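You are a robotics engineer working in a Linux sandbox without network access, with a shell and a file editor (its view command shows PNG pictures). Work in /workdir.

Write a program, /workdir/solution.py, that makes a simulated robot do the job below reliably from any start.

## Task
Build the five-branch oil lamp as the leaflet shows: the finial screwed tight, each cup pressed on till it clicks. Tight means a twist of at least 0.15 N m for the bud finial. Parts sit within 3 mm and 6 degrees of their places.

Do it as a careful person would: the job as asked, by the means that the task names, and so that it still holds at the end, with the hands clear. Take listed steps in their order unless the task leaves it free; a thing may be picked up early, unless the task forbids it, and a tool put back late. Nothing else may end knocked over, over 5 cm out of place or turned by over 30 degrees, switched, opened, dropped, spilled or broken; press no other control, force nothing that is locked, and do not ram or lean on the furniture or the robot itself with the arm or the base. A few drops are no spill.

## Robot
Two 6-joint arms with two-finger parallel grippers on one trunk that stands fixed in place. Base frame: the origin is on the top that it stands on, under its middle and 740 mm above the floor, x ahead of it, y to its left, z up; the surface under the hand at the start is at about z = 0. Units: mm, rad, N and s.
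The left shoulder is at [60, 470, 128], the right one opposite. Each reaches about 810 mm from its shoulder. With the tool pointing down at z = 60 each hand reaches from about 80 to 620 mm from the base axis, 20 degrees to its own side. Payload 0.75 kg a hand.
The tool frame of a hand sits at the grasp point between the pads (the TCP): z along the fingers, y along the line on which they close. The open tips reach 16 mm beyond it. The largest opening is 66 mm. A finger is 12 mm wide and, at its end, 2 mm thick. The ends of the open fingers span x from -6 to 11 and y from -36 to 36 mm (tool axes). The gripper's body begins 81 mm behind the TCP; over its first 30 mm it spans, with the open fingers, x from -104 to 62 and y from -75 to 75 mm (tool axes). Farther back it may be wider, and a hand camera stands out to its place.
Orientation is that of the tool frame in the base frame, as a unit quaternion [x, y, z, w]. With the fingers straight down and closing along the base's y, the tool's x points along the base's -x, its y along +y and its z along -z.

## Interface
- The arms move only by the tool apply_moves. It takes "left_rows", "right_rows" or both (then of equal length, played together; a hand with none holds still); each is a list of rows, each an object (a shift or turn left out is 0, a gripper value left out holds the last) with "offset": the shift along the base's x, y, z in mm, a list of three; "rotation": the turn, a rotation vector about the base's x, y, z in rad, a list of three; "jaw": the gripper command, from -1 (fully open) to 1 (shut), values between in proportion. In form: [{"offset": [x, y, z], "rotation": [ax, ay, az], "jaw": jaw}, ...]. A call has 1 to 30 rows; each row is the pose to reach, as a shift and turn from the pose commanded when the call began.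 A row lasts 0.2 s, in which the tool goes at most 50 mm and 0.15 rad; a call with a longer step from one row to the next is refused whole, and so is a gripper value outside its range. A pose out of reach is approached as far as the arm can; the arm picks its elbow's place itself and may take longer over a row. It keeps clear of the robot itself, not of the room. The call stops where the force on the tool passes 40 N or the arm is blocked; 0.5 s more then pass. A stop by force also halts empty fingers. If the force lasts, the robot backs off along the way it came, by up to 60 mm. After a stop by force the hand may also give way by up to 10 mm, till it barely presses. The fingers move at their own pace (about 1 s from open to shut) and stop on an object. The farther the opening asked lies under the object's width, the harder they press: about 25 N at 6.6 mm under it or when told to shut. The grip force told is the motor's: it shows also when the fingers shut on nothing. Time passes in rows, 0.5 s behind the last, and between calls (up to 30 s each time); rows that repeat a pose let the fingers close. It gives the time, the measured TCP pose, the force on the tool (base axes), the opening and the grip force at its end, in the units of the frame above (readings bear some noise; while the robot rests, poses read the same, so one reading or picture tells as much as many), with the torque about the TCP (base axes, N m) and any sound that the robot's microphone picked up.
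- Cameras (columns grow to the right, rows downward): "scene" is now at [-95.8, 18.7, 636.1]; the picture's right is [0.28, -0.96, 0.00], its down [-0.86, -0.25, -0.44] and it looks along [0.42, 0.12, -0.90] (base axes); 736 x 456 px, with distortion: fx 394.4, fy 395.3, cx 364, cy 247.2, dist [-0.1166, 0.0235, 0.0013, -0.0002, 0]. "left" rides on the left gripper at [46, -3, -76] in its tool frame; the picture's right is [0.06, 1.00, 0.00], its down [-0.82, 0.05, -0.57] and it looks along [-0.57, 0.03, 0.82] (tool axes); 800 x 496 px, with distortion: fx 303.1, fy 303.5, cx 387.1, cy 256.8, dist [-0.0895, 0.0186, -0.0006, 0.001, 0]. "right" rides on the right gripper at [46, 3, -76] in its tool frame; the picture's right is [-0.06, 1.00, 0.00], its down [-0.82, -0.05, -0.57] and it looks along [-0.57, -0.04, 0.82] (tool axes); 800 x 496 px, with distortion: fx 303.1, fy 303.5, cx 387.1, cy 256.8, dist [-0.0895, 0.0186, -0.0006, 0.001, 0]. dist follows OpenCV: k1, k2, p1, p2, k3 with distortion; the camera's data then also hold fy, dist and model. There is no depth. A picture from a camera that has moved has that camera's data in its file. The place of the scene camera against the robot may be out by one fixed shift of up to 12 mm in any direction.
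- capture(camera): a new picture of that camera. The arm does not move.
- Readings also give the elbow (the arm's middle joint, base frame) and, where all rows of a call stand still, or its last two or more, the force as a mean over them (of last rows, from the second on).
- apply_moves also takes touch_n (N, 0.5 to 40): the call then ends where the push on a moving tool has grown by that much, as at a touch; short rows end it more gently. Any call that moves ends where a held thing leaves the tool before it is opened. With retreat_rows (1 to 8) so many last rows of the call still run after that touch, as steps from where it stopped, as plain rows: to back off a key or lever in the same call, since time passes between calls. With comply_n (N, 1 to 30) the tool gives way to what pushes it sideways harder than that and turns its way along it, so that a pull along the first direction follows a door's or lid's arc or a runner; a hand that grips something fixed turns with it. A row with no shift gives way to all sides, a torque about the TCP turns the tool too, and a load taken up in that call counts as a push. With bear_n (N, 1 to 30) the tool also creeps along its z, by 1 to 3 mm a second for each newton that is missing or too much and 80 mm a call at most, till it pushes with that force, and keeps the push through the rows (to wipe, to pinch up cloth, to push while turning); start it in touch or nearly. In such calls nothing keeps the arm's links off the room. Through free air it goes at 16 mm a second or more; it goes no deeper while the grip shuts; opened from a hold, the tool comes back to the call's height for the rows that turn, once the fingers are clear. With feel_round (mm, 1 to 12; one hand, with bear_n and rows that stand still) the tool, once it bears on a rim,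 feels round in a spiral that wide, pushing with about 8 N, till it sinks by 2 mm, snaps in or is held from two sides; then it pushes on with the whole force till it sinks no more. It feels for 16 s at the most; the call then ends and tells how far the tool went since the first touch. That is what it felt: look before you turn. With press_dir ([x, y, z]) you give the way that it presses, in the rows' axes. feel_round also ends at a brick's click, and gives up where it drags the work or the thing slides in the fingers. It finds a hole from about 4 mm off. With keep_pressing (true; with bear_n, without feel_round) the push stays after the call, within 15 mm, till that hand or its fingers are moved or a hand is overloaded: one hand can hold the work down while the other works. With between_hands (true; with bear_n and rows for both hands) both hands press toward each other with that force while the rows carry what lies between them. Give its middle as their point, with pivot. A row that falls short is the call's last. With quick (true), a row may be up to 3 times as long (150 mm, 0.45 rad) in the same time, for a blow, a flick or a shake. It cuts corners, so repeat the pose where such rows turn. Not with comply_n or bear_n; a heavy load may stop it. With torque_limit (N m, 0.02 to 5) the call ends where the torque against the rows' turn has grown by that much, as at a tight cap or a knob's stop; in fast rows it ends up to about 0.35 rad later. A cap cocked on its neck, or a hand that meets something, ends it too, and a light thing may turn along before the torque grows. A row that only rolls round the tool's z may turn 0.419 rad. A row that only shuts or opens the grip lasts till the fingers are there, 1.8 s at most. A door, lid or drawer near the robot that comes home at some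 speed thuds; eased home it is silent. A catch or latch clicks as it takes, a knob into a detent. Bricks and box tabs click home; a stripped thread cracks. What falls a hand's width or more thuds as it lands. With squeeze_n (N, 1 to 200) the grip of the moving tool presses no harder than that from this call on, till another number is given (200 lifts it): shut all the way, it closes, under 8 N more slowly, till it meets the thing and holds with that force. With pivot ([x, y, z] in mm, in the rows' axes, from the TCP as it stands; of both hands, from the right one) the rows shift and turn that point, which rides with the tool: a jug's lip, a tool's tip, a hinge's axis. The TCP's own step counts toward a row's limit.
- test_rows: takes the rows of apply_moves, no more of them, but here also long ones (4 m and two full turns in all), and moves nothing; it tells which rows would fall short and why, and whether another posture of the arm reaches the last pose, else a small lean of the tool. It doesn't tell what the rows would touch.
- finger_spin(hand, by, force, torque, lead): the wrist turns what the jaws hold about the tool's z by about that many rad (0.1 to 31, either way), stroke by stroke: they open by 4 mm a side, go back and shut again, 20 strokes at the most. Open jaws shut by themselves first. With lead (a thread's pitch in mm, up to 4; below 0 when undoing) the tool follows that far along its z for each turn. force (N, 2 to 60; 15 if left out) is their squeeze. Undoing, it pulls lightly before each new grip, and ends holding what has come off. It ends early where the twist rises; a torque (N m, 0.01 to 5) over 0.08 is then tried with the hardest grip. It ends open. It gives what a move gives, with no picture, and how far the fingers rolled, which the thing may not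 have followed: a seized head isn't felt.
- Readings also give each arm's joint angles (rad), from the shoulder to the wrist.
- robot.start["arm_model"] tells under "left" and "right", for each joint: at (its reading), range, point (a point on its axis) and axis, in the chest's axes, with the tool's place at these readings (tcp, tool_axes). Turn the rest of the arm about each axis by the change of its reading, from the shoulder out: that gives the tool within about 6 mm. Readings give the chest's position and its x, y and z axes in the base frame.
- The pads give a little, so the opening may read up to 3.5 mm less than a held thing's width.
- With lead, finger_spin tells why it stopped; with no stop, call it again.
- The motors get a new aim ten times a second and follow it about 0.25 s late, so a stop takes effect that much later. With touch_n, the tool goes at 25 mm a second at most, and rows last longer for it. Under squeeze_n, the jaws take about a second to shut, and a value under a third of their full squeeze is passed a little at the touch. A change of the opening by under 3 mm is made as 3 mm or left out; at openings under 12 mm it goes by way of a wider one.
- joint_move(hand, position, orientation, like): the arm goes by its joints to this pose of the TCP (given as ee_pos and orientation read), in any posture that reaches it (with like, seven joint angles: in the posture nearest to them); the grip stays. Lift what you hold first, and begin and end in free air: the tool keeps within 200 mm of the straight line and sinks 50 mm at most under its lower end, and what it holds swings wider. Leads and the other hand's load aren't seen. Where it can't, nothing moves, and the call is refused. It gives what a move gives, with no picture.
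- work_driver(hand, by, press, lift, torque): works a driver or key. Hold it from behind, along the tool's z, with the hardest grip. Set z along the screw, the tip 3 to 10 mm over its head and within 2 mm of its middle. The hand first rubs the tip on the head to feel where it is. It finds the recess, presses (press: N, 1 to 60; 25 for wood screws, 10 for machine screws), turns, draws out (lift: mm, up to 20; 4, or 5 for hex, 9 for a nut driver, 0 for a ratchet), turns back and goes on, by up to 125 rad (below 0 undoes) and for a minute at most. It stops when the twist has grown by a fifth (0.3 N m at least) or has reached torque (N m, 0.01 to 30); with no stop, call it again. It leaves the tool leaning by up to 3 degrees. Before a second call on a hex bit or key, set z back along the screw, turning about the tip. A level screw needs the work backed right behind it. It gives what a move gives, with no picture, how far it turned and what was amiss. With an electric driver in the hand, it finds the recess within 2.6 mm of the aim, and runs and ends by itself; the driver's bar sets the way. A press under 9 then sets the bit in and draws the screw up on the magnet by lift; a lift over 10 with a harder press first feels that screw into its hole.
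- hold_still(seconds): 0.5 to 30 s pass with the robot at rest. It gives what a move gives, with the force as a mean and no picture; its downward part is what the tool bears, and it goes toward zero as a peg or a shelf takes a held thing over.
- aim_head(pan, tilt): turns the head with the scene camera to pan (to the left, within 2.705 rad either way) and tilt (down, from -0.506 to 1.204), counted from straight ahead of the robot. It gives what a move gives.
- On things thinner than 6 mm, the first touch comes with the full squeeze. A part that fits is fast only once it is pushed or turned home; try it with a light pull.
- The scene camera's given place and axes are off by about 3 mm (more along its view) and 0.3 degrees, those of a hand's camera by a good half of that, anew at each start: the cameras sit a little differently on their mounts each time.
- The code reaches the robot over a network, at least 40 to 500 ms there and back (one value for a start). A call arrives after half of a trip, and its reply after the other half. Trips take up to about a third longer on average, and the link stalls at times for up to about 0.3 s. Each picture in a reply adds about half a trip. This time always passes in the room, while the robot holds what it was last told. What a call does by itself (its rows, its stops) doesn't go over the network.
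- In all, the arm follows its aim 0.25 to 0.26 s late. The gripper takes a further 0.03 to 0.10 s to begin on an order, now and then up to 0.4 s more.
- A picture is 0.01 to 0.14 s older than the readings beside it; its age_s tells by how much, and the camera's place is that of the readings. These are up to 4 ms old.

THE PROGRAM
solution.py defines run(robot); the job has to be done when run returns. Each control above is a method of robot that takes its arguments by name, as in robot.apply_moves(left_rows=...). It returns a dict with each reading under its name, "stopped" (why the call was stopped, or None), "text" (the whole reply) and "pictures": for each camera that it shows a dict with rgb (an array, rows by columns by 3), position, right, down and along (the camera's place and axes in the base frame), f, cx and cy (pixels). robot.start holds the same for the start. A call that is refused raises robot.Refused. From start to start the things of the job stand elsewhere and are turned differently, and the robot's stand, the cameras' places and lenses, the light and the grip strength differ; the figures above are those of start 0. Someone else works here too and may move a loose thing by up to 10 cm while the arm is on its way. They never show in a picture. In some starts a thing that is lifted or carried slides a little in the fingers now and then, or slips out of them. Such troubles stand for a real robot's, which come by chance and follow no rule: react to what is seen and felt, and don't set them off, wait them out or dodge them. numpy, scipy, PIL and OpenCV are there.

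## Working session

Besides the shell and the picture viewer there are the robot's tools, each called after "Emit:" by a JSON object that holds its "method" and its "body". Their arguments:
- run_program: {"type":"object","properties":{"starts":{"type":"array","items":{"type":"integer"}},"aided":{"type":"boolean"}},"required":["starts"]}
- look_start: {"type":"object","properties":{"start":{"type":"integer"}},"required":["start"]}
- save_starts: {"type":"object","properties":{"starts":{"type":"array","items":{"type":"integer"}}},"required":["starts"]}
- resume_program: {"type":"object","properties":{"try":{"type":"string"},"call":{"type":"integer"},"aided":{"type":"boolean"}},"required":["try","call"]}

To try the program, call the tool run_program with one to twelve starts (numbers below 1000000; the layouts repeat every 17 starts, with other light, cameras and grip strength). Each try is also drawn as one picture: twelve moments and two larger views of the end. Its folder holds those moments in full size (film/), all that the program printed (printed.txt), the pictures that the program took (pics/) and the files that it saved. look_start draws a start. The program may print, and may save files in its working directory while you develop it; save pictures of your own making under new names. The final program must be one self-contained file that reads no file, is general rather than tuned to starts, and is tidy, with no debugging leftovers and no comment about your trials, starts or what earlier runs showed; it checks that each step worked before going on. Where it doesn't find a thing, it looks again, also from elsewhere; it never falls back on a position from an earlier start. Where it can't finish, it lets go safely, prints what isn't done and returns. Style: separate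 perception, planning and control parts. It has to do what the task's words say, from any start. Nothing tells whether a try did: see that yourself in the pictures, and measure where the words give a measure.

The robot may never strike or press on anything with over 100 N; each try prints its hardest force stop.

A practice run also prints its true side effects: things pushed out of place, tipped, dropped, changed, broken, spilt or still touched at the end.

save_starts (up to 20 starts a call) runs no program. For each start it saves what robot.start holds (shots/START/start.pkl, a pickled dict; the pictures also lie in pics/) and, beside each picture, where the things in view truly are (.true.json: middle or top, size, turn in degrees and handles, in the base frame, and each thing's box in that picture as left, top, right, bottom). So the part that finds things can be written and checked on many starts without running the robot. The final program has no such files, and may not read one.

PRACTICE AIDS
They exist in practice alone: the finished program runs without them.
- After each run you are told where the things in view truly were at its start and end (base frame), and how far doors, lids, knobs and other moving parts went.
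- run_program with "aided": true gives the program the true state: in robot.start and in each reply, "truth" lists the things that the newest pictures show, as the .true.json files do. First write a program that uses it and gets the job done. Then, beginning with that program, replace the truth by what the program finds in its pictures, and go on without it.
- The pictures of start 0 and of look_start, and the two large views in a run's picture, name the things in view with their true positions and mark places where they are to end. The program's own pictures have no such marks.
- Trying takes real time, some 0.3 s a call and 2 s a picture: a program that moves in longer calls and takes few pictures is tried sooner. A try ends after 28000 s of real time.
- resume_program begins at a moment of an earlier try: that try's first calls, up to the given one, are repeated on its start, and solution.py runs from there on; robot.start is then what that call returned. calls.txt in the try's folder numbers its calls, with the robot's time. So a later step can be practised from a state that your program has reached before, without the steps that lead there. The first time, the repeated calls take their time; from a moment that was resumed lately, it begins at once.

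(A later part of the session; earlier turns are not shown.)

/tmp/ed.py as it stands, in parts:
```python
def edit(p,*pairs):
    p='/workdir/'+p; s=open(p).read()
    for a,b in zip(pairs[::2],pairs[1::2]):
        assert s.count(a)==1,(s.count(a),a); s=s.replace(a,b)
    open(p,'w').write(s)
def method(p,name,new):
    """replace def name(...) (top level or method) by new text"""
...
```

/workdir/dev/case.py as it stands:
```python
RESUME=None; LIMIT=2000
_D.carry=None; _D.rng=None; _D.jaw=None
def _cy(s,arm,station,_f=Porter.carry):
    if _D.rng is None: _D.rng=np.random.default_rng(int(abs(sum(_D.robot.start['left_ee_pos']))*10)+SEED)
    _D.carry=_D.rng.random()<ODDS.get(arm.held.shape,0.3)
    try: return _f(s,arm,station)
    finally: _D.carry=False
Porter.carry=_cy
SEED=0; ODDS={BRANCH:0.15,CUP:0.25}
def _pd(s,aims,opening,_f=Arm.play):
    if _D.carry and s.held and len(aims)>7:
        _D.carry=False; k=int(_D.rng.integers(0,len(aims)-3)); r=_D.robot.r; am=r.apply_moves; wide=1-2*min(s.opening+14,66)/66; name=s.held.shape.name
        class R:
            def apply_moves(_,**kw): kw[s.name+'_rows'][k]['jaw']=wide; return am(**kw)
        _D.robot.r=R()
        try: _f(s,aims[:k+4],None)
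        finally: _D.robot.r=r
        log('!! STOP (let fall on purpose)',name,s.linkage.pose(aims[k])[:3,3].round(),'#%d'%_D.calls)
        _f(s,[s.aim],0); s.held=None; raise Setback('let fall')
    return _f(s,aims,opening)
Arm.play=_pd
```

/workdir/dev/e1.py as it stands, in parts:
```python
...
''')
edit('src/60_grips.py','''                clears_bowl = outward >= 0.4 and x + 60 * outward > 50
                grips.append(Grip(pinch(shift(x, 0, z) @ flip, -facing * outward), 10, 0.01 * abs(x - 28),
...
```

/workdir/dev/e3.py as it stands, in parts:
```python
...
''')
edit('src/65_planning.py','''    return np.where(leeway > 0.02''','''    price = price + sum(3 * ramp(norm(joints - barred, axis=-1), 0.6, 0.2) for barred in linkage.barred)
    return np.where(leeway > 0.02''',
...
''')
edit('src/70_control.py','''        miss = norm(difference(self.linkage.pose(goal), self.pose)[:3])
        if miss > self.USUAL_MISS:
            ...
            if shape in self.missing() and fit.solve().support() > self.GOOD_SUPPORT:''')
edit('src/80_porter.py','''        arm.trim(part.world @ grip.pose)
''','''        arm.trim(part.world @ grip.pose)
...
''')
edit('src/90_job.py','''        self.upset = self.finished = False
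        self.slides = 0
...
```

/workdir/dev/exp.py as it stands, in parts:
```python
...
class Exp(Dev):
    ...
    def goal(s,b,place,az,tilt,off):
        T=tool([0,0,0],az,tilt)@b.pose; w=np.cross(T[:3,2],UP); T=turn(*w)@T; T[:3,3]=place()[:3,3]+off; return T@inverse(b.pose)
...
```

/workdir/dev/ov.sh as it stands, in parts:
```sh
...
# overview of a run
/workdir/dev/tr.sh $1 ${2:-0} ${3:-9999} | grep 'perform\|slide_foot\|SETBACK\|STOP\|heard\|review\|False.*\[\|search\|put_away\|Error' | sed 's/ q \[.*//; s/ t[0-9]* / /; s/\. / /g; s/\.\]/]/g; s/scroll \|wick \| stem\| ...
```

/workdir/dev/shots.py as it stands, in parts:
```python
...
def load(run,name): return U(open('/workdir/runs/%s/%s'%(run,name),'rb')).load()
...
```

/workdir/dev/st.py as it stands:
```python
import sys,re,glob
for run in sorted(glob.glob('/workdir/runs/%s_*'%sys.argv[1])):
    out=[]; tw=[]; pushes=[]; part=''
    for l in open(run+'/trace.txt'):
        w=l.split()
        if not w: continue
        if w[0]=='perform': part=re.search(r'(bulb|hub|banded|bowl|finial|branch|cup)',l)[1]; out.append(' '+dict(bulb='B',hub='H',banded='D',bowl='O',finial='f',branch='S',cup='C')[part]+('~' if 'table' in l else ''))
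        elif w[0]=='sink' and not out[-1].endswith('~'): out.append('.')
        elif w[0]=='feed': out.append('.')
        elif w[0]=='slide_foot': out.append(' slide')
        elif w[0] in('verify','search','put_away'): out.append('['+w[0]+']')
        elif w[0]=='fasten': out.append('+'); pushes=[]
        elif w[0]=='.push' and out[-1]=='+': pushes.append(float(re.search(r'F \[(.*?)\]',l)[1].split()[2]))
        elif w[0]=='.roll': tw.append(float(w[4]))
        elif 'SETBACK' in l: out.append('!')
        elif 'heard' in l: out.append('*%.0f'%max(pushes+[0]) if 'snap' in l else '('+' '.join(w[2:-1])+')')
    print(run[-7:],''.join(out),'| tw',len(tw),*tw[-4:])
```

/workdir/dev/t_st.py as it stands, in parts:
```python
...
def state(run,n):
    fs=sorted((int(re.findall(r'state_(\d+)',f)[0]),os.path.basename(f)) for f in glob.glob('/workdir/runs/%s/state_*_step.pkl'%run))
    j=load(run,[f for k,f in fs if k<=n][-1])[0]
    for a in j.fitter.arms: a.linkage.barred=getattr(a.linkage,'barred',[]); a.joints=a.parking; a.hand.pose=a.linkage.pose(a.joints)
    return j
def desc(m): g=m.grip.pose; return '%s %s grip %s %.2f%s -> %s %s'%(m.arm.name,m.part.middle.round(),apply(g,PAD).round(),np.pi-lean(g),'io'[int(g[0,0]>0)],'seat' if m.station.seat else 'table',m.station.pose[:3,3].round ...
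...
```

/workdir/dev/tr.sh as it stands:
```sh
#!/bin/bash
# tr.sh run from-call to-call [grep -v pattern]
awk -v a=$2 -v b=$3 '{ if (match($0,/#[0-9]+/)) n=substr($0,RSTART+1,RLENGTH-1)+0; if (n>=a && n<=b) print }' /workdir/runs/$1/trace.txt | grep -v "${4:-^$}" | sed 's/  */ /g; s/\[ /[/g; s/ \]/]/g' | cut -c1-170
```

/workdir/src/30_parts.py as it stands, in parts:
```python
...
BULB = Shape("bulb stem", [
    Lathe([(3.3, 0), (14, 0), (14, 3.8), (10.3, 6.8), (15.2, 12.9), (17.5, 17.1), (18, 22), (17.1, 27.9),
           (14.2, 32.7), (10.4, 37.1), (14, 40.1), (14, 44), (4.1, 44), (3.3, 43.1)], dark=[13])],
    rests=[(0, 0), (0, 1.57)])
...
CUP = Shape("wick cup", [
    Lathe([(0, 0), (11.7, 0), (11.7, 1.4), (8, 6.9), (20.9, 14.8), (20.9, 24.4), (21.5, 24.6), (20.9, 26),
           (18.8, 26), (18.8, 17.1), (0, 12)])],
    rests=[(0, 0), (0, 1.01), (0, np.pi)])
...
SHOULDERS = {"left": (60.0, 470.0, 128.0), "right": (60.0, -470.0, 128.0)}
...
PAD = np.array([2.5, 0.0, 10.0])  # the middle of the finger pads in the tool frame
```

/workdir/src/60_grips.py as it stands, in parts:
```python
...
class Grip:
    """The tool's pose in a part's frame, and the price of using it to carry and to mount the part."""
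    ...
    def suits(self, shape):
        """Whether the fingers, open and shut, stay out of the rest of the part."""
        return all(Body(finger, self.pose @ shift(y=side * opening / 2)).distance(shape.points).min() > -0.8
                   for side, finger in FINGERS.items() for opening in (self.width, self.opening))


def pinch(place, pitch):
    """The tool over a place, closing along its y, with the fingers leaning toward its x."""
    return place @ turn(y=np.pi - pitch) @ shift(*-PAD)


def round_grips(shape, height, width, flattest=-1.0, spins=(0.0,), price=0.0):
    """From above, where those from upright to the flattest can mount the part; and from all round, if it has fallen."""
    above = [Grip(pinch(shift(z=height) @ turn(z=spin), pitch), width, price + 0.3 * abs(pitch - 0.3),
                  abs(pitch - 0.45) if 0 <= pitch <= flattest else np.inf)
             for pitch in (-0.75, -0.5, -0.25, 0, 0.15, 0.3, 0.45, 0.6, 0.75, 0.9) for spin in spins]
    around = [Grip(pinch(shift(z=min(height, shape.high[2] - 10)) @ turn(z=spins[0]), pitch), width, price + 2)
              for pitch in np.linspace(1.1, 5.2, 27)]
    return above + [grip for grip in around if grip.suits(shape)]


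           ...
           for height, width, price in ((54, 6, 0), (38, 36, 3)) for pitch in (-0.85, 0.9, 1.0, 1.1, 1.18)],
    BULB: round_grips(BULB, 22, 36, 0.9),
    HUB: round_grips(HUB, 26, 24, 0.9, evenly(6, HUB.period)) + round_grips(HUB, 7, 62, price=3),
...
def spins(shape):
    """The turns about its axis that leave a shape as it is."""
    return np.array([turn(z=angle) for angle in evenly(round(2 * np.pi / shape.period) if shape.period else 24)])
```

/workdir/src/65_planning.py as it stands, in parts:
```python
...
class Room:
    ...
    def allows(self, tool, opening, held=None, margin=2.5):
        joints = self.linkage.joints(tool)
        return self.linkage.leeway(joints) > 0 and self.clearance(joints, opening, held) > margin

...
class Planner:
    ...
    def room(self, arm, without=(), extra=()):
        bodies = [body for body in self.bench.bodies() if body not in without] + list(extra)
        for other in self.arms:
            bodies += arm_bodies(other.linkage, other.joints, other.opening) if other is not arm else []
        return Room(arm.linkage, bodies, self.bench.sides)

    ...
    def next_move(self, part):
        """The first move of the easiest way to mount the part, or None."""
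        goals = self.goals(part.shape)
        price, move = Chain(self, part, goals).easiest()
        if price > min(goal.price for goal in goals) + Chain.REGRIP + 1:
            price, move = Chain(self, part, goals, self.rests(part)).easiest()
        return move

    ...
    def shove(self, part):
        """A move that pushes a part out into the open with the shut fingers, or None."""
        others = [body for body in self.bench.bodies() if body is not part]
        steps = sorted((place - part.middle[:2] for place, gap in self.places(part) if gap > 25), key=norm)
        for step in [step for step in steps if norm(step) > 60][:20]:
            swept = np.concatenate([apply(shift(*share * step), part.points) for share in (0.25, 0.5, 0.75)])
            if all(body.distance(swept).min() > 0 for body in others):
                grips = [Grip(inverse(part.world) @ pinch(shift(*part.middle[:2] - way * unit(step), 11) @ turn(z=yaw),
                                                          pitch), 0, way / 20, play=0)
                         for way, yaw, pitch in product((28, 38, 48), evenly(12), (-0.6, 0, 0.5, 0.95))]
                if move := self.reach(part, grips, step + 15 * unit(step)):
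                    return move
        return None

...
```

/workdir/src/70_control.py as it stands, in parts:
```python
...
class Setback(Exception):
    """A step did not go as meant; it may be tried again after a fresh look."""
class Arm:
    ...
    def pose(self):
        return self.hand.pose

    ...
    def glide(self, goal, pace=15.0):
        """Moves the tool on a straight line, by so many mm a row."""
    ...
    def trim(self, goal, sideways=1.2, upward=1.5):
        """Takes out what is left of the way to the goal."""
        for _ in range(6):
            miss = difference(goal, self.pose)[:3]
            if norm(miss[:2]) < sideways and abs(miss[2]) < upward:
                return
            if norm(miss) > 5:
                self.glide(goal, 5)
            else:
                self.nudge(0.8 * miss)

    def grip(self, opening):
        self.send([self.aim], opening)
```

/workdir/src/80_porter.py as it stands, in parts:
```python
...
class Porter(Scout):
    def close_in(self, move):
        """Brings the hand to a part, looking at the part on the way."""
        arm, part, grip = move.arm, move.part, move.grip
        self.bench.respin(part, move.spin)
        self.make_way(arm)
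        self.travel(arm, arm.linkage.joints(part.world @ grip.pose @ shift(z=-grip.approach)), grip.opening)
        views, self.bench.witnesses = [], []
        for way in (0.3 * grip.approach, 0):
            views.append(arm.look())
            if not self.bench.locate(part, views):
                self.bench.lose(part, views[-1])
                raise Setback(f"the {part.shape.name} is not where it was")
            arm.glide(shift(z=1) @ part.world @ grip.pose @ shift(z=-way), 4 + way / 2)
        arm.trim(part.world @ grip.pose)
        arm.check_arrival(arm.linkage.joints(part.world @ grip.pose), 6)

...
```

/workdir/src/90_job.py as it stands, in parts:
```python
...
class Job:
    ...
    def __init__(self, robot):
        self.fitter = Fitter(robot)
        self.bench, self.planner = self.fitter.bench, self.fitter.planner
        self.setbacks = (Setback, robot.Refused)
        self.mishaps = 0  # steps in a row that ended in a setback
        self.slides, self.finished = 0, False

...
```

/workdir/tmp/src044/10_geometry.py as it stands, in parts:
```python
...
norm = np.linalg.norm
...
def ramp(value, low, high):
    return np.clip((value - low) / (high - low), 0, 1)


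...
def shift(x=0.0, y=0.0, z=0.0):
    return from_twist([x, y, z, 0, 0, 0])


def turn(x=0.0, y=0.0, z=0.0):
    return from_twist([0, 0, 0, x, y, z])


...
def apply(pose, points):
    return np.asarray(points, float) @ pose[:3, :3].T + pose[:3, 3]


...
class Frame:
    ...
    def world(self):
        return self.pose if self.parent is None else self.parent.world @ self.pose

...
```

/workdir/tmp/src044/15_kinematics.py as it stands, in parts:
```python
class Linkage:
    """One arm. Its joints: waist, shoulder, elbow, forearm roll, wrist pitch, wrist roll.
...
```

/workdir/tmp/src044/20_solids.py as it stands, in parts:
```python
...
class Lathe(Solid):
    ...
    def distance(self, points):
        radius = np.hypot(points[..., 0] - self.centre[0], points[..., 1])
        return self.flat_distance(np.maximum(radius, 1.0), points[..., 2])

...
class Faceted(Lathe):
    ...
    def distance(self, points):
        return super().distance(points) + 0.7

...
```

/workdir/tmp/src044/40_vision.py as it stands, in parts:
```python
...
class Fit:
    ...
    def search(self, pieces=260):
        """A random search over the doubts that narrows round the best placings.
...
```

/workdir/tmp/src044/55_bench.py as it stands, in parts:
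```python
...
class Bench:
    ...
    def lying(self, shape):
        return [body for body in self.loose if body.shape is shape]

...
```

```bash
cd /workdir/dev; python st.py 045; for s in 46 41 57 61 54 38 59 56; do echo $s $(grep -h "on purpose" ../runs/045_start$s/trace.txt | sed 's/.*purpose) //; s/\[.* \([0-9]*\)\.\].*/\1;/; s/scroll \|wick \| stem\|five-hole \|top \|bud //'); done; grep -n -B8 "passed its limit" ../runs/045_start63/trace.txt | head -12 | cut -c1-200
```

```text
start34  slide B![search]!![search]!![search]!![search]!![search]!! | tw 0
start38  C~ slide B. H. D![search] D~ D. O. f..+ S~! S~ S(thud)! S~ S~ S. S. S~ S! S~ S. S~ S. S~ S... C.+*14 C.+*17 C.+*15 C(thud)! C.+*17[search] C~ C! C(thud)![search] C~! C~![search] C~ C.+*18 | tw 110 0.19 0.24 0.27 0.35
start41  B(thud)! B. H. D(thud)! C~![search] D~ D. O. f(thud)! f..+ S. S(thud)! S. S~ S(thud)! S~ S~ S. S~ S. S~! C~[search]! S~![search]! S~!![search]! S~! C~[search] C~ S~! C~ S~! S~! | tw 110 0.17 0.23 0.28 0.33
start46  slide B. H! H(thud)![search] H. D. O(thud)! O. f..+ S! S~ S~! S~ S(thud)! S~ S~ S. S~! S~ S~ S(thud, thud)! S. S. S~ S. S~ S. C.+*16 C.+*20 C.+*18 C~ C.+*18 C.+*18 | tw 109 0.19 0.2 0.27 0.32
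start48  S~ slide B. H! H. D. O. f..+ S.![put_away](thud)![search] S~! S~ S. S. S~ S. S~ S![put_away]. S. S~ S~ S.![put_away]. S. C.+*15 C.+*17 C.+*18 C! C.+*17 C.+*18 | tw 113 0.17 0.22 0.25 0.35
start54  slide B. H. D. O. f~ f..+ S~ S. S. S. S~ S.![put_away]. S..![put_away].[search] S.. S~ S. C! C.+*20 C(thud)! C.+*18 C(thud)! C.+*16 C~ C.+*18 C~ C(thud)! C~ C.+*16 | tw 110 0.2 0.27 0.22 0.27
start56  slide B. H. D![search] D~ D. O. f..+ S~ S. S~ S.. S. S~ S. S~ S..![put_away]. S![search] S~ S. C.+*16 C! C.+*17 C.+*18 C.+*18 C.+*18 | tw 109 0.17 0.2 0.25 0.31
start57  B(thud)! B(thud)![search] B(thud)! B![search] B. H! H. D![search] D. O. f! f..+ S. S~ S. S.![put_away]. S~ S. S~ S. S~! S~ S~ S. C(thud)! C.+*17 C.+*16 C.+*18 C.+*18 C~![search] C.+*18 | tw 108 -0.03 0.22 0.24 0.29
start59  B. H(thud)! H![search] H~ H~ H. D![search] C~ D. O. f~ f! f![search] f(thud)! f![search] f~ f~ f..+ S. S~ S.![put_away]. S. S~ S. S~ S.. S! S. C.+*17 C.+*14 C! C(thud)![search] C.+*17 C.+*16 C~ C~ C(thud)! C(thud)![search] C~ C.+*16 | tw 107 0.02 0.26 0.27 0.35
start60  B! B. H. D. O. f..+ S.![put_away]. S~ S~ S. S..![put_away]. S. S~! S~ S. S~ S. S~! S~ S. C.+*16 C.+*18 C.+*16 C.+*14 C.+*15 | tw 109 0.18 0.23 0.26 0.32
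start61  slide B. H! H. D. O. f~ f..+ S~ S. S~ S. S. S~ S. S. C.+*18 C.+*17 C.+*18 C.+*15 C~! C~ C(thud)! C(thud)![search] C~ C(thud)! C.+*16 | tw 107 -0.04 0.2 0.24 0.31
start63  slide B. H. D. O. f..+ S. S~ S. S~! S~ S~ S. S! S![search] S. S~! S~ S! S. C! C.+*17 C.+*18 C! C![search] C.+*17 C! C.+*18 C~ C!![search] C.+*19 | tw 108 0.13 0.21 0.26 0.28
46 hub 213; hub 259; bowl 227; branch 164; branch 148; branch 204; branch 94; branch 186;
41 bulb 169; banded 262; finial 177; branch 215; branch 198;
57 bulb 209; bulb 235; bulb 196; banded 249; finial 101; branch 81; cup 194;
61 cup 104; cup 266; cup 267;
54 cup 151; cup 147; cup 163; cup 213;
38 banded 159; branch 98; branch 149; branch 190; cup 173; cup 107; cup 271; cup 138; cup 123;
59 hub 251; hub 316; banded 119; finial 257; branch 113; cup 170; cup 200; cup 186;
56 banded 194; branch 86; cup 140;
843-   locate v745 True [0.97] 0.97 [  5.34   8.4  -13.1    0.96 -12.6   -6.47]
844-   .glide #746 miss [-1.6   0.25  0.5  -0.13 -0.17 -0.24] F [10.4 -1.1 -2.4] p0.0 ex [-1.6  0.2  0.4]
845-   locate v747 True [0.97 0.97] 0.97 [ 0.41  0.19 -2.94 -0.38 -0.75 -0.23]
846-   .glide #748 miss [-1.91  2.33 -1.47 -0.14 -0.08 -0.25] F [10.4 -1.3 16.2] p0.0 ex [-2.3  1.2 -2.2]
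847-   .nudge #749 [-1.52  1.86 -1.97] at [307.43 438.73  35.02] F [11.2 -3.9 19.4] p2.9 ex [-3.5  3.3 -3.4]
848-   .nudge #750 [-1.53  1.71 -1.97] at [307.32 439.03  35.  ] F [12.7 -5.8 23.5] p6.6 ex [-5.   4.7 -5.3]
849-   .nudge #751 [-1.44  1.47 -1.95] at [307.32 439.22  34.99] F [13.1 -6.4 28.4] p11.3 ex [-6.5  5.9 -7.1]
850-   .nudge #752 [-1.44  1.31 -1.94] at [307.33 439.51  34.89] F [15.6 -7.  30.9] p13.2 ex [-8.1  6.9 -8.9]
851:   !! STOP stopped in row 2 (left hand): the force on the tool passed its limit at 40 N (the readings are from after the stop); the commanded pose is now the measured one
852:   !! SETBACK stopped in row 2 (left hand): the force on the tool passed its limit at 40 N (the readings are from after the stop); the commanded pose is now the measured one #753
```

```bash
cd /workdir/dev; cat > t_fall.py <<'E'
from shots import *
import re
out={}
for d in sorted(glob.glob('/workdir/runs/04[345]_*')):
    run=os.path.basename(d); R={r['n']:r for r in load(run,'rec.pkl')}; cur=None
    for l in open(d+'/trace.txt'):
        if 'perform' in l: m=re.search(r'(bulb|hub|banded|bowl).*lean ([\d.]+).*-> seat',l); cur=m and [m.group(1),float(m.group(2)),0]
        elif cur and 'enter' in l: cur[2]=1
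        elif cur and cur[2] and '.grip #' in l:
            r=R[int(re.search(r'#(\d+)',l).group(1))-1]; z=apply(Linkage(SHOULDERS[r['arm']]).pose(r['q']),PAD)[2]
            out.setdefault(cur[0],[]).append((round(z-dict(bulb=61.8,hub=109.8,banded=150.8,bowl=182.8)[cur[0]]),cur[1])); cur=None
for k,v in out.items(): print(k,sorted(v))
E
python t_fall.py | sed 's/(//g; s/), / /g; s/, /:/g'; ./tr.sh 045_start63 736 746
```

```text
bulb [2:0.9 10:0.75 12:0.75 13:0.75 15:0.75 20:0.75 22:0.75 47:0.45 47:0.45 49:0.45 49:0.45 49:0.45 50:0.45 50:0.45 50:0.45 51:0.45 51:0.45 53:0.45 53:0.45 53:0.45 60:0.3 61:0.3 61:0.3 62:0.3 62:0.3 62:0.3 63:0.3 63:0.3 63:0.3 64:0.3 66:0.3 71:0.15)]
hub [0:0.75 0:0.75 2:0.6 4:0.45 5:0.45 5:0.6 6:0.45 7:0.45 7:0.6 7:0.6 8:0.45 8:0.45 8:0.6 9:0.45 9:0.75 10:0.45 10:0.45 10:0.45 10:0.45 11:0.45 11:0.45 12:0.3 12:0.3 12:0.3 12:0.45 13:0.3 13:0.3 14:0.45 15:0.3 15:0.45 18:0.3 20:0.3)]
banded [1:0.3 1:0.9 2:0.45 3:0.45 4:0.45 4:0.6 4:0.6 5:0.45 5:0.45 5:0.9 6:0.3 6:0.45 7:0.3 7:0.3 7:0.3 7:0.45 7:0.45 7:0.6 8:0.3 8:0.3 8:0.3 8:0.3 8:0.45 8:0.9 9:0.9 10:0.3 10:0.3 11:0.3 11:0.45 11:0.9 15:0.9 18:0.75)]
bowl [-1:0.45 0:0.6 0:0.6 3:0.6 4:0.3 4:0.3 4:0.45 5:0.3 6:0.3 6:0.3 6:0.3 6:0.3 6:0.45 6:0.6 7:0.3 7:0.3 7:0.3 7:0.3 7:0.45 8:0.3 8:0.3 8:0.3 8:0.45 9:0.3 9:0.3 9:0.3 9:0.3 9:0.45 9:0.45 10:0.3 10:0.6 12:0.75)]
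 .nudge #736 [0.79 0.66 0.89] at [313.31 440.43 37.86] F [-9. 0.6 0.4] p-1.3 ex [0.1 0.9 -0.]
 .trim #736 miss [0.79 -0.47 0.92 -0.18 -0.82 -0.32] F [-9. 0.6 0.4] p-1.3 ex [0.1 0.9 -0.]
 .grip #737 9.50 F [-6.5 -0.7 -0.1] p-2.4 ex [0.1 0.6 -0.]
 !! STOP stopped in row 5 (left hand): the held thing left the tool; the commanded pose is now the measured one
 !! SETBACK the scroll branch slipped out of the fingers #738
retreat #738 t2412
 .grip #739 16.00 F [1.3 0.8 1.] p-3.1 ex [-0.3 0. -1.2]
 .glide #740 miss [-2.62 0.49 -4.25 0.11 1.09 -0.04] F [-11.2 0.4 -2.9] p0.0 ex [-0. 0.3 -2.6]
step #740 t2416
 take_stock #740 t2416
 .swing #741 miss [-1.92 0.38 -3.68] F [8.2 -1.5 5.4] p0.0 ex [0. 0. 0.]
 review v743 gone [] new ['scroll branch [315. 437. 34.] lean 0.12'] missing [] 
 perform #743 t2422 left scroll branch at [315. 437. 34.] grip [16. 0. 11.] lean 0.60i -> seat [268. 134. 99.] q [-0.73 -0.03 2.12 -0.69 0.83 -1.74]
 close_in #743 t2422
 .swing #744 miss [0.64 -1.81 -1.36] F [-7.9 0.5 0.1] p0.0 ex [0. 0. 0.]
 locate v745 True [0.97] 0.97 [5.34 8.4 -13.1 0.96 -12.6 -6.47]
 .glide #746 miss [-1.6 0.25 0.5 -0.13 -0.17 -0.24] F [10.4 -1.1 -2.4] p0.0 ex [-1.6 0.2 0.4]
 locate v747 True [0.97 0.97] 0.97 [0.41 0.19 -2.94 -0.38 -0.75 -0.23]
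```

```bash
cd /workdir/dev; cp -r ../src ../tmp/src045; echo 'RESUME=None; LIMIT=1800' > case.py; python - <<'E'
from ed import *
method('src/60_grips.py','round_grips','''
def round_grips(shape, height, width, flattest=-1.0, spins=(0.0,), price=0.0, fall=0.0):
    """From above, where those from upright to the flattest can mount the part; and from all round, if it has toppled.

    Fall is the price of a steep hand, which can't lead the part far down the rod.
    """
    above = [Grip(pinch(shift(z=height) @ turn(z=spin), pitch), width, price + 0.3 * abs(pitch - 0.3),
                  abs(pitch - 0.45) + fall * ramp(pitch, 0.75, 0) if 0 <= pitch <= flattest else np.inf)
             for pitch in (-0.75, -0.5, -0.25, 0, 0.15, 0.3, 0.45, 0.6, 0.75, 0.9) for spin in spins]
    around = [Grip(pinch(shift(z=min(height, shape.high[2] - 10)) @ turn(z=spins[0]), pitch), width, price + 2)
              for pitch in np.linspace(1.1, 5.2, 27)]
    return above + [grip for grip in around if grip.suits(shape)]
''')
edit('src/60_grips.py','round_grips(BULB, 22, 36, 0.9)','round_grips(BULB, 22, 36, 0.9, fall=2.5)')
edit('src/70_control.py','''        """Takes out what is left of the way to the goal."""''','''        """Takes out what is left of the way to the goal, unless the fingers meet something."""''',
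'''            if norm(miss[:2]) < sideways and abs(miss[2]) < upward:''','''            if (norm(miss[:2]) < sideways and abs(miss[2]) < upward) or self.pressure > 8:''')
edit('src/80_porter.py','''            arm.glide(shift(z=1) @ part.world @ grip.pose @ shift(z=-way), 4 + way / 2)
''','''            if not self.planner.room(arm, [part]).allows(part.world @ grip.pose, grip.opening, margin=-2):
                raise Setback(f"the {part.shape.name} lies so that the hand has no room")
            arm.glide(shift(z=1) @ part.world @ grip.pose @ shift(z=-way), 4 + way / 2)
''')
edit('src/65_planning.py','''            if all(body.distance(swept).min() > 0 for body in others):''','''            if all(body.distance(swept).min() >= min(body.distance(part.points).min() - 1, 0) for body in others):''')
edit('src/90_job.py','''        self.setbacks = (Setback, robot.Refused)
''','''        self.setbacks = (Setback, robot.Refused, ValueError, cv2.error)  # the last two: a picture that makes no sense
''')
E
cat > t34.py <<'E'
from t_st import *
j=state('045_start34',200); p=j.bench.lying(BULB)[0]; print(p.middle,p.world[:3,2]); m=j.planner.shove(p); print(m and desc(m))
j=state('044_start53',1040); p=j.bench.lying(CUP)[0]; m=j.planner.next_move(p) or j.planner.shove(p); print(m and desc(m),m and m.grip.width)
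E
python t34.py; cat ../src/10_geometry.py ../src/40_vision.py; sed -n '1,149p' ../src/20_solids.py
```

```text
[160.57 405.52  17.09] [ 0.74  0.67 -0.  ]
None
None None
from collections import Counter, namedtuple
from contextlib import suppress
from itertools import chain, product

import cv2
import numpy as np
from scipy.optimize import linear_sum_assignment
from scipy.sparse.csgraph import dijkstra
from scipy.spatial import ConvexHull
from scipy.spatial.transform import Rotation

# ======================================================================================
# Geometry: poses are 4 x 4 matrices; twists are (shift, rotation vector). mm and rad.
# ======================================================================================

UP = np.array([0.0, 0.0, 1.0])
norm = np.linalg.norm


def unit(v):
    return v / np.maximum(norm(v, axis=-1, keepdims=True), 1e-9)


def wrap(angle):
    return (angle + np.pi) % (2 * np.pi) - np.pi


def ramp(value, low, high):
    return np.clip((value - low) / (high - low), 0, 1)


def evenly(count, span=2 * np.pi):
    return np.linspace(0, span, count, endpoint=False)


def heading(v):
    return np.arctan2(v[1], v[0])


def from_twist(twist):
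    pose = np.eye(4)
    pose[:3, :3] = cv2.Rodrigues(np.array(twist[3:], float))[0]
    pose[:3, 3] = twist[:3]
    return pose


def to_twist(pose):
    return np.r_[pose[:3, 3], Rotation.from_matrix(pose[:3, :3]).as_rotvec()]


def shift(x=0.0, y=0.0, z=0.0):
    return from_twist([x, y, z, 0, 0, 0])


def turn(x=0.0, y=0.0, z=0.0):
    return from_twist([0, 0, 0, x, y, z])


def inverse(pose):
    result = np.eye(4)
    result[:3, :3] = pose[:3, :3].T
    result[:3, 3] = -pose[:3, 3] @ pose[:3, :3]
    return result


def apply(pose, points):
    return np.asarray(points, float) @ pose[:3, :3].T + pose[:3, 3]


def difference(goal, pose):
    """The shift and the turn, both in base axes, that lead from pose to goal."""
    return np.r_[goal[:3, 3] - pose[:3, 3], to_twist(goal @ inverse(pose))[3:]]


def displaced(pose, step):
    """The pose after a shift and a turn about its own origin, both in base axes."""
    result = from_twist(step)
    result[:3, :3] = result[:3, :3] @ pose[:3, :3]
    result[:3, 3] += pose[:3, 3]
    return result


def lean(pose):
    return np.arccos(np.clip(pose[2, 2], -1, 1))


def adjoint(pose):
    """Carries twists from the pose's own frame into the frame that it is given in."""
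    axes = pose[:3, :3]
    return np.block([[axes, np.cross(pose[:3, 3], axes.T).T], [np.zeros((3, 3)), axes]])


class Frame:
    """A pose that may ride on another frame."""

    def __init__(self, pose, parent=None):
        self.pose, self.parent = pose, parent

    @property
    def world(self):
        return self.pose if self.parent is None else self.parent.world @ self.pose

    def chain(self):
        return [self] + ([] if self.parent is None else self.parent.chain())

    def attach(self, parent, world=None):
        world = self.world if world is None else world
        self.pose = world if parent is None else inverse(parent.world) @ world
        self.parent = parent

    def doubt(self, shifts, turns, about=None):
        """How the frame may be off: a twist of one standard deviation for each axis of a world pose."""
        sigma = np.r_[np.broadcast_to(shifts, 3), np.broadcast_to(turns, 3)]
        columns = np.diag(sigma)[:, sigma > 0]
        return {self: columns if about is None else adjoint(inverse(self.world) @ about) @ columns}
# ======================================================================================
# Perception, part 1: fitting shapes to the edges in pictures
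# ======================================================================================


def sample(image, columns, rows):
    return cv2.remap(image, np.float32(columns), np.float32(rows), cv2.INTER_LINEAR,
                     borderMode=cv2.BORDER_REPLICATE)


def saturate(value, knee):
    return value ** 2 / (value ** 2 + knee ** 2)


def camera_pose(picture):
    pose = shift(*picture["position"])
    axes = np.array([picture["right"], picture["down"], picture["along"]]).T
    pose[:3, :3] = Rotation.from_matrix(axes).as_matrix()
    return pose


class View(Frame):
    """A picture and the pose of its camera. Screens are bodies that only block the sight."""

    def __init__(self, picture, pose, parent=None):
        super().__init__(pose, parent)
        self.focal = np.array([picture["f"], picture.get("fy", picture["f"])])
        self.centre = np.array([picture["cx"], picture["cy"]])
        self.distortion = np.array(picture.get("dist", np.zeros(5)), float)
        self.rgb = np.asarray(picture["rgb"])
        self.size = np.array(self.rgb.shape[1::-1])
        self.screens = []
        red, green, blue = cv2.split(cv2.GaussianBlur(np.float32(self.rgb), (0, 0), 0.55))
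        chroma = cv2.GaussianBlur(red - (green + blue) / 2, (0, 0), 0.6)
        luma = 0.3 * red + 0.59 * green + 0.11 * blue
        glare = 0.25 * np.clip((red - 235) / 18, 0, 1)
        warmth = np.clip(2 * chroma / (red + green + blue + 20) + glare, -0.05, 0.3)
        warmth += 0.12 * np.clip(((green + 8) / (blue + 8) - 1.55) / 0.4, 0, 1)
        self.channels = cv2.merge([luma, chroma, warmth])

    def to_pixels(self, local):
        k1, k2, p1, p2, k3 = self.distortion
        x, y = np.moveaxis(local[..., :2] / np.maximum(local[..., 2:], 1.0), -1, 0)
        r2 = np.minimum(x * x + y * y, 4.0)
        radial = 1 + r2 * (k1 + r2 * (k2 + r2 * k3))
        bent = np.stack([x * radial + 2 * p1 * x * y + p2 * (r2 + 2 * x * x),
                         y * radial + p1 * (r2 + 2 * y * y) + 2 * p2 * x * y], -1)
        return bent * self.focal + self.centre

    def project(self, points):
        return self.to_pixels(apply(inverse(self.world), points))

    def shows(self, points, border=4):
        local = apply(inverse(self.world), points)
        pixels = self.to_pixels(local)
        inside = ((pixels > border) & (pixels < self.size - 1 - border)).all(-1)
        return inside & (local[..., 2] > 0.4 * norm(local, axis=-1))

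    def rays(self, pixels):
        matrix = np.array([[self.focal[0], 0, self.centre[0]], [0, self.focal[1], self.centre[1]], [0, 0, 1]])
        flat = cv2.undistortPoints(np.float64(pixels).reshape(-1, 1, 2), matrix, self.distortion)[:, 0]
        return np.c_[flat, np.ones(len(flat))] @ self.world[:3, :3].T

    def on_level(self, pixels, z):
        eye, rays = self.world[:3, 3], self.rays(pixels)
        return eye + rays * ((z - eye[2]) / np.minimum(rays[:, 2:], -1e-3))

    def slopes(self, pixels, blur):
        """Gradients of log brightness and of warmth at rows of pixels, scaled to the height of a step."""
        low = np.int32(np.clip([pixels[..., k].min() - 3 * blur for k in (0, 1)], 0, self.size - 4))
        high = np.int32(np.clip([pixels[..., k].max() + 3 * blur for k in (0, 1)], low + 4, self.size))
        window = self.channels[low[1]:high[1], low[0]:high[0]]
        image = cv2.GaussianBlur(cv2.merge([np.log(window[..., 0] + 20), window[..., 2]]), (0, 0), blur)
        gain = 2.5 * np.hypot(blur, 1) / 8
        slopes = cv2.merge([cv2.Sobel(image, cv2.CV_32F, dx, 1 - dx, scale=gain) for dx in (1, 0)])
        return sample(slopes, pixels[..., 0] - low[0], pixels[..., 1] - low[1])

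    def hidden(self, points, bodies):
        eye = self.world[:3, 3]
        hidden = np.zeros(len(points), bool)
        rays = unit(points - eye)
        for body in list(bodies) + self.screens:
            toward = body.middle - eye
            near = np.flatnonzero(~hidden & (norm(np.cross(rays, toward), axis=1) < body.shape.radius + 3))
            if len(near):
                back = inverse(body.world)
                margin = 1.2 if body in self.screens else -0.3
                hidden[near] = body.shape.hides(apply(back, eye), apply(back, points[near]), margin)
        return hidden


class Outline:
    """The pieces of edge by which one body should show in one view."""

    SPACING = 3.0

    def __init__(self, view, body, scenery):
        self.view, self.body = view, body
        eye = apply(inverse(body.world), view.world[:3, 3])
        spacing = max(self.SPACING * norm(eye - body.shape.middle) / view.focal[0], 0.7)
        points, tangents, outsides, kinds = body.shape.edges(eye, spacing)
        world = apply(body.world, points)
        pixels = view.project(world)
        along, outward = (view.project(apply(body.world, points + 0.1 * v)) - pixels for v in (tangents, outsides))
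        normals = unit(along)[:, ::-1] * [1, -1]
        normals *= np.where((normals * outward).sum(1) < 0, -1, 1)[:, None]
        lengths = np.minimum(norm(along, axis=1) * 10 * spacing / self.SPACING, 1.5)
        keep = np.flatnonzero(view.shows(world) & (lengths > 0.15))
        keep = keep[~view.hidden(world[keep], scenery)]
        self.points, self.normals, self.kinds, self.lengths = points[keep], normals[keep], kinds[keep], lengths[keep]
        self.targets = self.trust = None

    def pixels(self):
        return self.view.project(apply(self.body.world, self.points))

    def motion(self, doubts, count):
        """How the pixels move with each of so many unknowns: an array of pieces x 2 x unknowns."""
        world = apply(self.body.world, self.points)
        moved = self.view.project(world[:, None] + 0.01 * np.eye(4, 3))
        flow = np.moveaxis(moved[:, :3] - moved[:, 3:], 1, 2) / 0.01
        twists = np.zeros((6, count))
        for sign, frames in ((1, self.body.chain()), (-1, self.view.chain())):
            twists += sum(sign * adjoint(frame.world) @ doubts[frame] for frame in frames if frame in doubts)
        return np.concatenate([flow, np.cross(world[:, None], flow)], 2) @ twists

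    def match(self, reach):
        """Picks for each piece the likeliest edge of the picture along its normal."""
        pixels = self.pixels()
        offsets = np.arange(-2 * reach - 2.5, 2 * reach + 2.6, 0.5)
        line = pixels[:, None] + offsets[:, None] * self.normals[:, None]
        aside = (self.normals[:, ::-1] * [1, -1])[:, None]
        profile = sum(sample(self.view.channels, *np.moveaxis(line + k * aside, -1, 0)) for k in (-1, 0, 1)) / 3
        slope = profile[:, 5:-3] - profile[:, 3:-5]
        strength = np.hypot(slope[..., 0], 1.3 * slope[..., 1])
        level = (profile[:, 8:, 0] + profile[:, :-8, 0]) / 2 + 20
        quality = saturate(strength / level, 0.07)
        cooling = np.clip((profile[:, :-8, 2] - profile[:, 8:, 2]) / 0.14, 0, 1)
        kinds, offsets = self.kinds[:, None], offsets[4:-4]
        quality *= np.where(kinds == BRASS, 0.35 + 0.65 * cooling, np.where(kinds == DARK, slope[..., 0] < 0, 0.6))
        peak = np.zeros(strength.shape, bool)
        peak[:, 1:-1] = (strength[:, 1:-1] > strength[:, :-2]) & (strength[:, 1:-1] >= strength[:, 2:])
        quality *= peak
        best = np.clip((quality * np.exp(-0.5 * (offsets / reach) ** 2)).argmax(1), 1, len(offsets) - 2)
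        piece = np.arange(len(best))
        before, at, after = (strength[piece, best + k] for k in (-1, 0, 1))
        fine = np.clip(0.25 * (after - before) / np.maximum(2 * at - before - after, 1e-6), -0.25, 0.25)
        self.targets = pixels + (offsets[best] + fine)[:, None] * self.normals
        self.trust = quality[piece, best]

    def misses(self):
        return ((self.targets - self.pixels()) * self.normals).sum(1)

    def confirmed(self):
        """The length of outline, in pieces, that lies on edges of the picture."""
        return (self.lengths * np.minimum(self.trust / 0.15, 1) * (abs(self.misses()) < 1.0)).sum()

    def scores(self, pixels, pieces, blur):
        """How well each of many placings (rows of pixels) of the given pieces meets edges."""
        slope = self.view.slopes(pixels, blur)
        normals, kinds = np.float32(self.normals[pieces]), self.kinds[pieces]
        light = slope[..., 0] * normals[:, 0] + slope[..., 2] * normals[:, 1]
        warm = np.maximum(-slope[..., 1] * normals[:, 0] - slope[..., 3] * normals[:, 1], 0)
        light = np.where(kinds == DARK, np.maximum(-light, 0), abs(light))
        lengths = self.lengths[pieces]
        return (light / (light + 0.3)) @ (lengths * np.where(kinds == DARK, 1.3, 0.45)) \
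            + (warm / (warm + 0.15)) @ (lengths * (kinds == BRASS))


class Fit:
    """Moves frames, within their doubts, till the bodies lie on the pictures' edges.

    Each doubt maps frames to columns of twists; the frames of one doubt move together.
    """

    PIXEL_NOISE, AMPLE_SUPPORT = 0.9, 0.75
    # Rounds of the search: least doubt, blur and scatter in pixels, placings tried and kept.
    ROUNDS = ((14, 9, 20, 1200, 40), (14, 9, 9, 800, 30), (2.4, 4, 6, 500, 24), (2.4, 4, 4, 400, 16),
              (1.2, 2, 2.5, 400, 10), (1.2, 2, 1.5, 300, 6), (0.6, 1, 0.9, 300, 4), (0.6, 1, 0.5, 200, 1))

    def __init__(self, views, bodies, doubts, scenery=()):
        self.views, self.bodies = views, list(bodies)
        self.scenery = self.bodies + [body for body in scenery if body not in self.bodies]
        firsts = np.cumsum([0] + [next(iter(doubt.values())).shape[1] for doubt in doubts])
        self.state = np.zeros(firsts[-1])
        self.doubts = {frame: np.zeros((6, firsts[-1])) for doubt in doubts for frame in doubt}
        for doubt, first, last in zip(doubts, firsts, firsts[1:]):
            for frame, columns in doubt.items():
                self.doubts[frame][:, first:last] = columns
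        self.origins = {frame: frame.pose for frame in self.doubts}
        self.information = np.eye(len(self.state))
        self.expected = 0 * self.state
        self.outlines = []

    def place(self, state):
        self.state = state
        for frame, columns in self.doubts.items():
            frame.pose = self.origins[frame] @ from_twist(columns @ state)

    def motion(self, outline):
        return outline.motion(self.doubts, len(self.state))

    def undo(self):
        self.place(0 * self.state)

    def draw(self):
        outlines = [Outline(view, body, self.scenery) for view in self.views for body in self.bodies
                    if view.shows(body.points[::7]).any()]
        self.outlines = [outline for outline in outlines if len(outline.points) > 3]

    def search(self, pieces=260):
        """A random search over the doubts that narrows round the best placings.

        Gives the best placing, the present one, and some more round the best.
        """
        self.draw()
        if not self.outlines:
            return [self.state]
        random = np.random.default_rng(0)
        share = min(1.0, pieces / sum(len(outline.points) for outline in self.outlines))
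        picks = [random.permutation(len(o.points))[:max(int(share * len(o.points)), 2)] for o in self.outlines]
        bases = [np.float32(o.pixels()[pick]) for o, pick in zip(self.outlines, picks)]
        motions = [np.float32(self.motion(o)[pick]) for o, pick in zip(self.outlines, picks)]
        flat = np.concatenate(motions).reshape(-1, len(self.state))
        moved = max(np.count_nonzero(abs(flat).sum(1)) / 2, 1)
        power, axes = np.linalg.eigh(flat.T @ flat / moved)
        pixels_per_sigma = np.sqrt(np.maximum(power, 1e-9))
        best = np.zeros((1, len(self.state)))
        rounds = [entry for entry in self.ROUNDS if entry[0] < pixels_per_sigma.max()]
        for number, (_, blur, scatter, count, kept) in enumerate(rounds):
            scatter, count = (scatter, count) if number else (np.inf, 2 * count)
            noise = random.normal(size=(count, len(self.state))) * np.minimum(scatter / pixels_per_sigma, 1.2)
            steps = np.r_[best, 0 * best[:1], best[np.arange(count) % len(best)]
                          + noise * (pixels_per_sigma > 0.4 * blur) @ axes.T]
            score = -0.35 * ((self.state + steps) ** 2).sum(1)
            for outline, pick, base, motion in zip(self.outlines, picks, bases, motions):
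                pixels = base + (np.float32(steps) @ motion.reshape(-1, len(self.state)).T).reshape(len(steps), -1, 2)
                score = score + outline.scores(pixels, pick, blur)
            best = steps[np.argsort(-score)[:kept]]
        kicks = random.normal(size=(4, len(self.state))) * np.minimum(3 / pixels_per_sigma, 0.7) @ axes.T
        return self.state + np.r_[best[:1], 0 * best[:1], best[0] + kicks, best[0] - kicks]

    def refine(self, reaches=((3.0, 2.0), (1.5, 1.0))):
        """Robust least squares on matched edges; the outlines are redrawn for each group."""
        for group in reaches:
            self.draw()
            if not self.outlines:
                break
            rows = np.concatenate([np.einsum("na,nak->nk", o.normals, self.motion(o)) for o in self.outlines])
            for reach in group:
                for outline in self.outlines:
                    outline.match(reach)
                misses = np.concatenate([o.misses() for o in self.outlines])
                trust = np.concatenate([o.trust * o.lengths for o in self.outlines]) / self.PIXEL_NOISE ** 2
                step = 0 * self.state
                for scale in (0.8, 0.5, 0.4, 0.4):
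                    weights = trust / (1 + ((misses - rows @ step) / (scale * reach)) ** 2)
                    self.information = rows.T @ (rows * weights[:, None]) + np.eye(len(step))
                    step = np.linalg.solve(self.information, rows.T @ (weights * misses) + self.expected - self.state)
                self.place(self.state + step)
        return self

    def solve(self, tries=10):
        """Refines the placings that a search gives till one fits well, and keeps the best."""
        outcomes = []
        for state in self.search()[:tries]:
            self.place(state)
            self.refine()
            outcomes.append((self.support() - 0.03 * bool(outcomes), self.state, self.outlines))
            if self.support() > self.AMPLE_SUPPORT:
                break
        _, state, self.outlines = max(outcomes, key=lambda outcome: outcome[0])
        self.place(state)
        return self

    def chosen(self, body, view):
        return [outline for outline in self.outlines if body in (None, outline.body) and view in (None, outline.view)]

    def length(self, body=None, view=None):
        """How many pieces of outline are in sight."""
        return sum(outline.lengths.sum() for outline in self.chosen(body, view))

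    def support(self, body=None, view=None):
        """The share of the expected outline that was found."""
        return sum(outline.confirmed() for outline in self.chosen(body, view)) / max(self.length(body, view), 1.0)
# ======================================================================================
# Shapes: what the parts look like and what room they take
# ======================================================================================

PLAIN, BRASS, DARK = range(3)  # edge kinds: any contrast, brass outline, dark on its outer side
CREASE = np.cos(np.radians(38))


class Solid:
    """A body made from a flat, counter-clockwise outline."""

    CELL, BORDER = 0.25, 2.0

    def __init__(self, outline, dark=(), brass=True):
        self.outline = np.array(outline, float)
        self.brass = brass
        self.sides = np.roll(self.outline, -1, 0) - self.outline
        self.normals = unit(self.sides[:, ::-1] * [1, -1])
        self.before = np.roll(self.normals, 1, 0)
        self.convex = (self.before * self.sides).sum(1) < 0
        self.sharp = (self.before * self.normals).sum(1) < CREASE
        self.dark = np.isin(np.arange(len(self.outline)), dark)
        self.low, self.high = self.outline.min(0), self.outline.max(0)
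        cells = (self.outline - self.low + self.BORDER) / self.CELL
        size = np.int32(cells.max(0) + self.BORDER / self.CELL) + 2
        inside = cv2.fillPoly(np.zeros(size[::-1], np.uint8), [np.int32(cells * 16)], 1, shift=4)
        self.field = self.CELL * (cv2.distanceTransform(1 - inside, cv2.DIST_L2, 5)
                                  - cv2.distanceTransform(inside, cv2.DIST_L2, 5) + inside)

    def flat_distance(self, a, b):
        near_a, near_b = (np.clip(v, low - self.BORDER, high + self.BORDER)
                          for v, low, high in zip((a, b), self.low, self.high))
        column, row = (np.int32((v - low + self.BORDER) / self.CELL + 0.5)
                       for v, low in zip((near_a, near_b), self.low))
        return self.field[row, column] + np.hypot(a - near_a, b - near_b)

    def along_sides(self, spacing):
        """Evenly spaced points of the outline and the side that each lies on."""
        ends = np.cumsum(norm(self.sides, axis=1))
        way = np.arange(min(spacing, ends[-1]) / 2, ends[-1], spacing)
        side = np.searchsorted(ends, way)
        corners = self.outline[side] + self.sides[side]
        return corners - unit(self.sides[side]) * (ends[side] - way)[:, None], side

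    def corner_edges(self, eye, points, tangents, first, second, sharp, convex, shade):
        """Of edges between two faces, those that can show: points, tangents, outsides, kinds."""
        front = [((eye - points) * n).sum(1) > 0 for n in (first, second)]
        contour = (front[0] != front[1]) & convex
        keep = contour | (front[0] & front[1] & (sharp | (shade != 0)))
        outside = np.where(front[0][:, None], np.cross(first, tangents), np.cross(tangents, second))
        border = ~contour & (shade != 0)
        outside[border] *= shade[border, None]
        kinds = np.where(border, DARK, np.where(contour & self.brass & (shade == 0), BRASS, PLAIN))
        return points[keep], tangents[keep], outside[keep], kinds[keep]


class Lathe(Solid):
    """An outline of (radius, z) turned about the upright axis through (x, 0)."""

    def __init__(self, outline, x=0.0, **looks):
        super().__init__(outline, **looks)
        self.centre = np.array([x, 0.0, 0.0])
        radius = self.high[0]
        self.box = self.centre + [[-radius, -radius, self.low[1]], [radius, radius, self.high[1]]]

    def distance(self, points):
        radius = np.hypot(points[..., 0] - self.centre[0], points[..., 1])
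        return self.flat_distance(np.maximum(radius, 1.0), points[..., 2])

    @staticmethod
    def spun(flat, angles):
        return np.c_[flat[:, 0] * np.cos(angles), flat[:, 0] * np.sin(angles), flat[:, 1]]

    @staticmethod
    def rings(radii, spacing):
        counts = np.int32(np.ceil(np.pi * radii / spacing)) * 2
        angles = np.concatenate([np.linspace(0, 2 * np.pi, n, endpoint=False) for n in counts])
        return np.repeat(np.arange(len(radii)), counts), angles

    def surface(self, spacing):
        flat = np.r_[self.along_sides(spacing)[0], self.outline[self.sharp & self.convex]]
        ring, angles = self.rings(flat[:, 0], spacing)
        return self.spun(flat[ring], angles) + self.centre

    def edges(self, eye, spacing):
        ring, angles = self.rings(self.outline[:, 0], spacing)
        shade = np.int32(self.dark) - np.roll(self.dark, 1)
        found = [self.corner_edges(
            eye, self.spun(self.outline[ring], angles) + self.centre,
            np.c_[-np.sin(angles), np.cos(angles), 0 * angles],
            self.spun(self.before[ring], angles), self.spun(self.normals[ring], angles),
            self.sharp[ring], self.convex[ring], shade[ring])]
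        flat, side = self.along_sides(spacing)
        eye = eye - self.centre
        across, upward = self.normals[side].T
        grazing = (flat[:, 0] - upward * (eye[2] - flat[:, 1]) / np.maximum(across, 1e-6)) \
            / max(norm(eye[:2]), 1e-6)
        keep = (across > 0.05) & (abs(grazing) < 0.95)
        flat, side = flat[keep], side[keep]
        for sign in (-1, 1):
            angles = heading(eye) + sign * np.arccos(grazing[keep])
            found.append((self.spun(flat, angles) + self.centre,
                          self.spun(unit(self.sides[side]), angles),
                          self.spun(self.normals[side], angles),
                          np.where(self.brass & ~self.dark[side], BRASS, PLAIN)))
        return found


class Faceted(Lathe):
    """A turned outline that is cut into flat facets."""

    def __init__(self, outline, facets):
        super().__init__(outline)
        self.facets = facets

    def distance(self, points):
        return super().distance(points) + 0.7

    def edges(self, eye, spacing):
        half = np.pi / self.facets
        flat, side = self.along_sides(spacing)
        counts = np.int32(np.ceil(2 * half * self.outline[:, 0] / spacing))
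        ring = np.repeat(np.arange(len(counts)), counts)
        share = np.concatenate([(np.arange(n) + 0.5) / max(n, 1) for n in counts])[:, None]
        never, found = np.zeros(len(side), bool), []
        for angle in 2 * half * np.arange(self.facets):
            ridge, middle = np.full(len(side), angle), np.full(len(ring), angle + half)
            found.append(self.corner_edges(
                eye, self.spun(flat, ridge), -self.spun(unit(self.sides[side]), ridge),
                self.spun(self.normals[side], ridge - half), self.spun(self.normals[side], ridge + half),
                never, ~never, 0 * side))
            ends = [self.spun(self.outline[ring], middle + sign * half) for sign in (-1, 1)]
            found.append(self.corner_edges(
                eye, ends[0] + share * (ends[1] - ends[0]), unit(ends[1] - ends[0]),
                self.spun(self.before[ring], middle), self.spun(self.normals[ring], middle),
                self.sharp[ring], self.convex[ring], 0 * ring))
        return found


class Prism(Solid):
    """An outline of (x, z) drawn out to both sides along y."""

    def __init__(self, outline, half, **looks):
        super().__init__(outline, **looks)
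        self.half = half
        self.box = np.array([[self.low[0], -half, self.low[1]], [self.high[0], half, self.high[1]]])

    def distance(self, points):
        flat = self.flat_distance(points[..., 0], points[..., 2])
```

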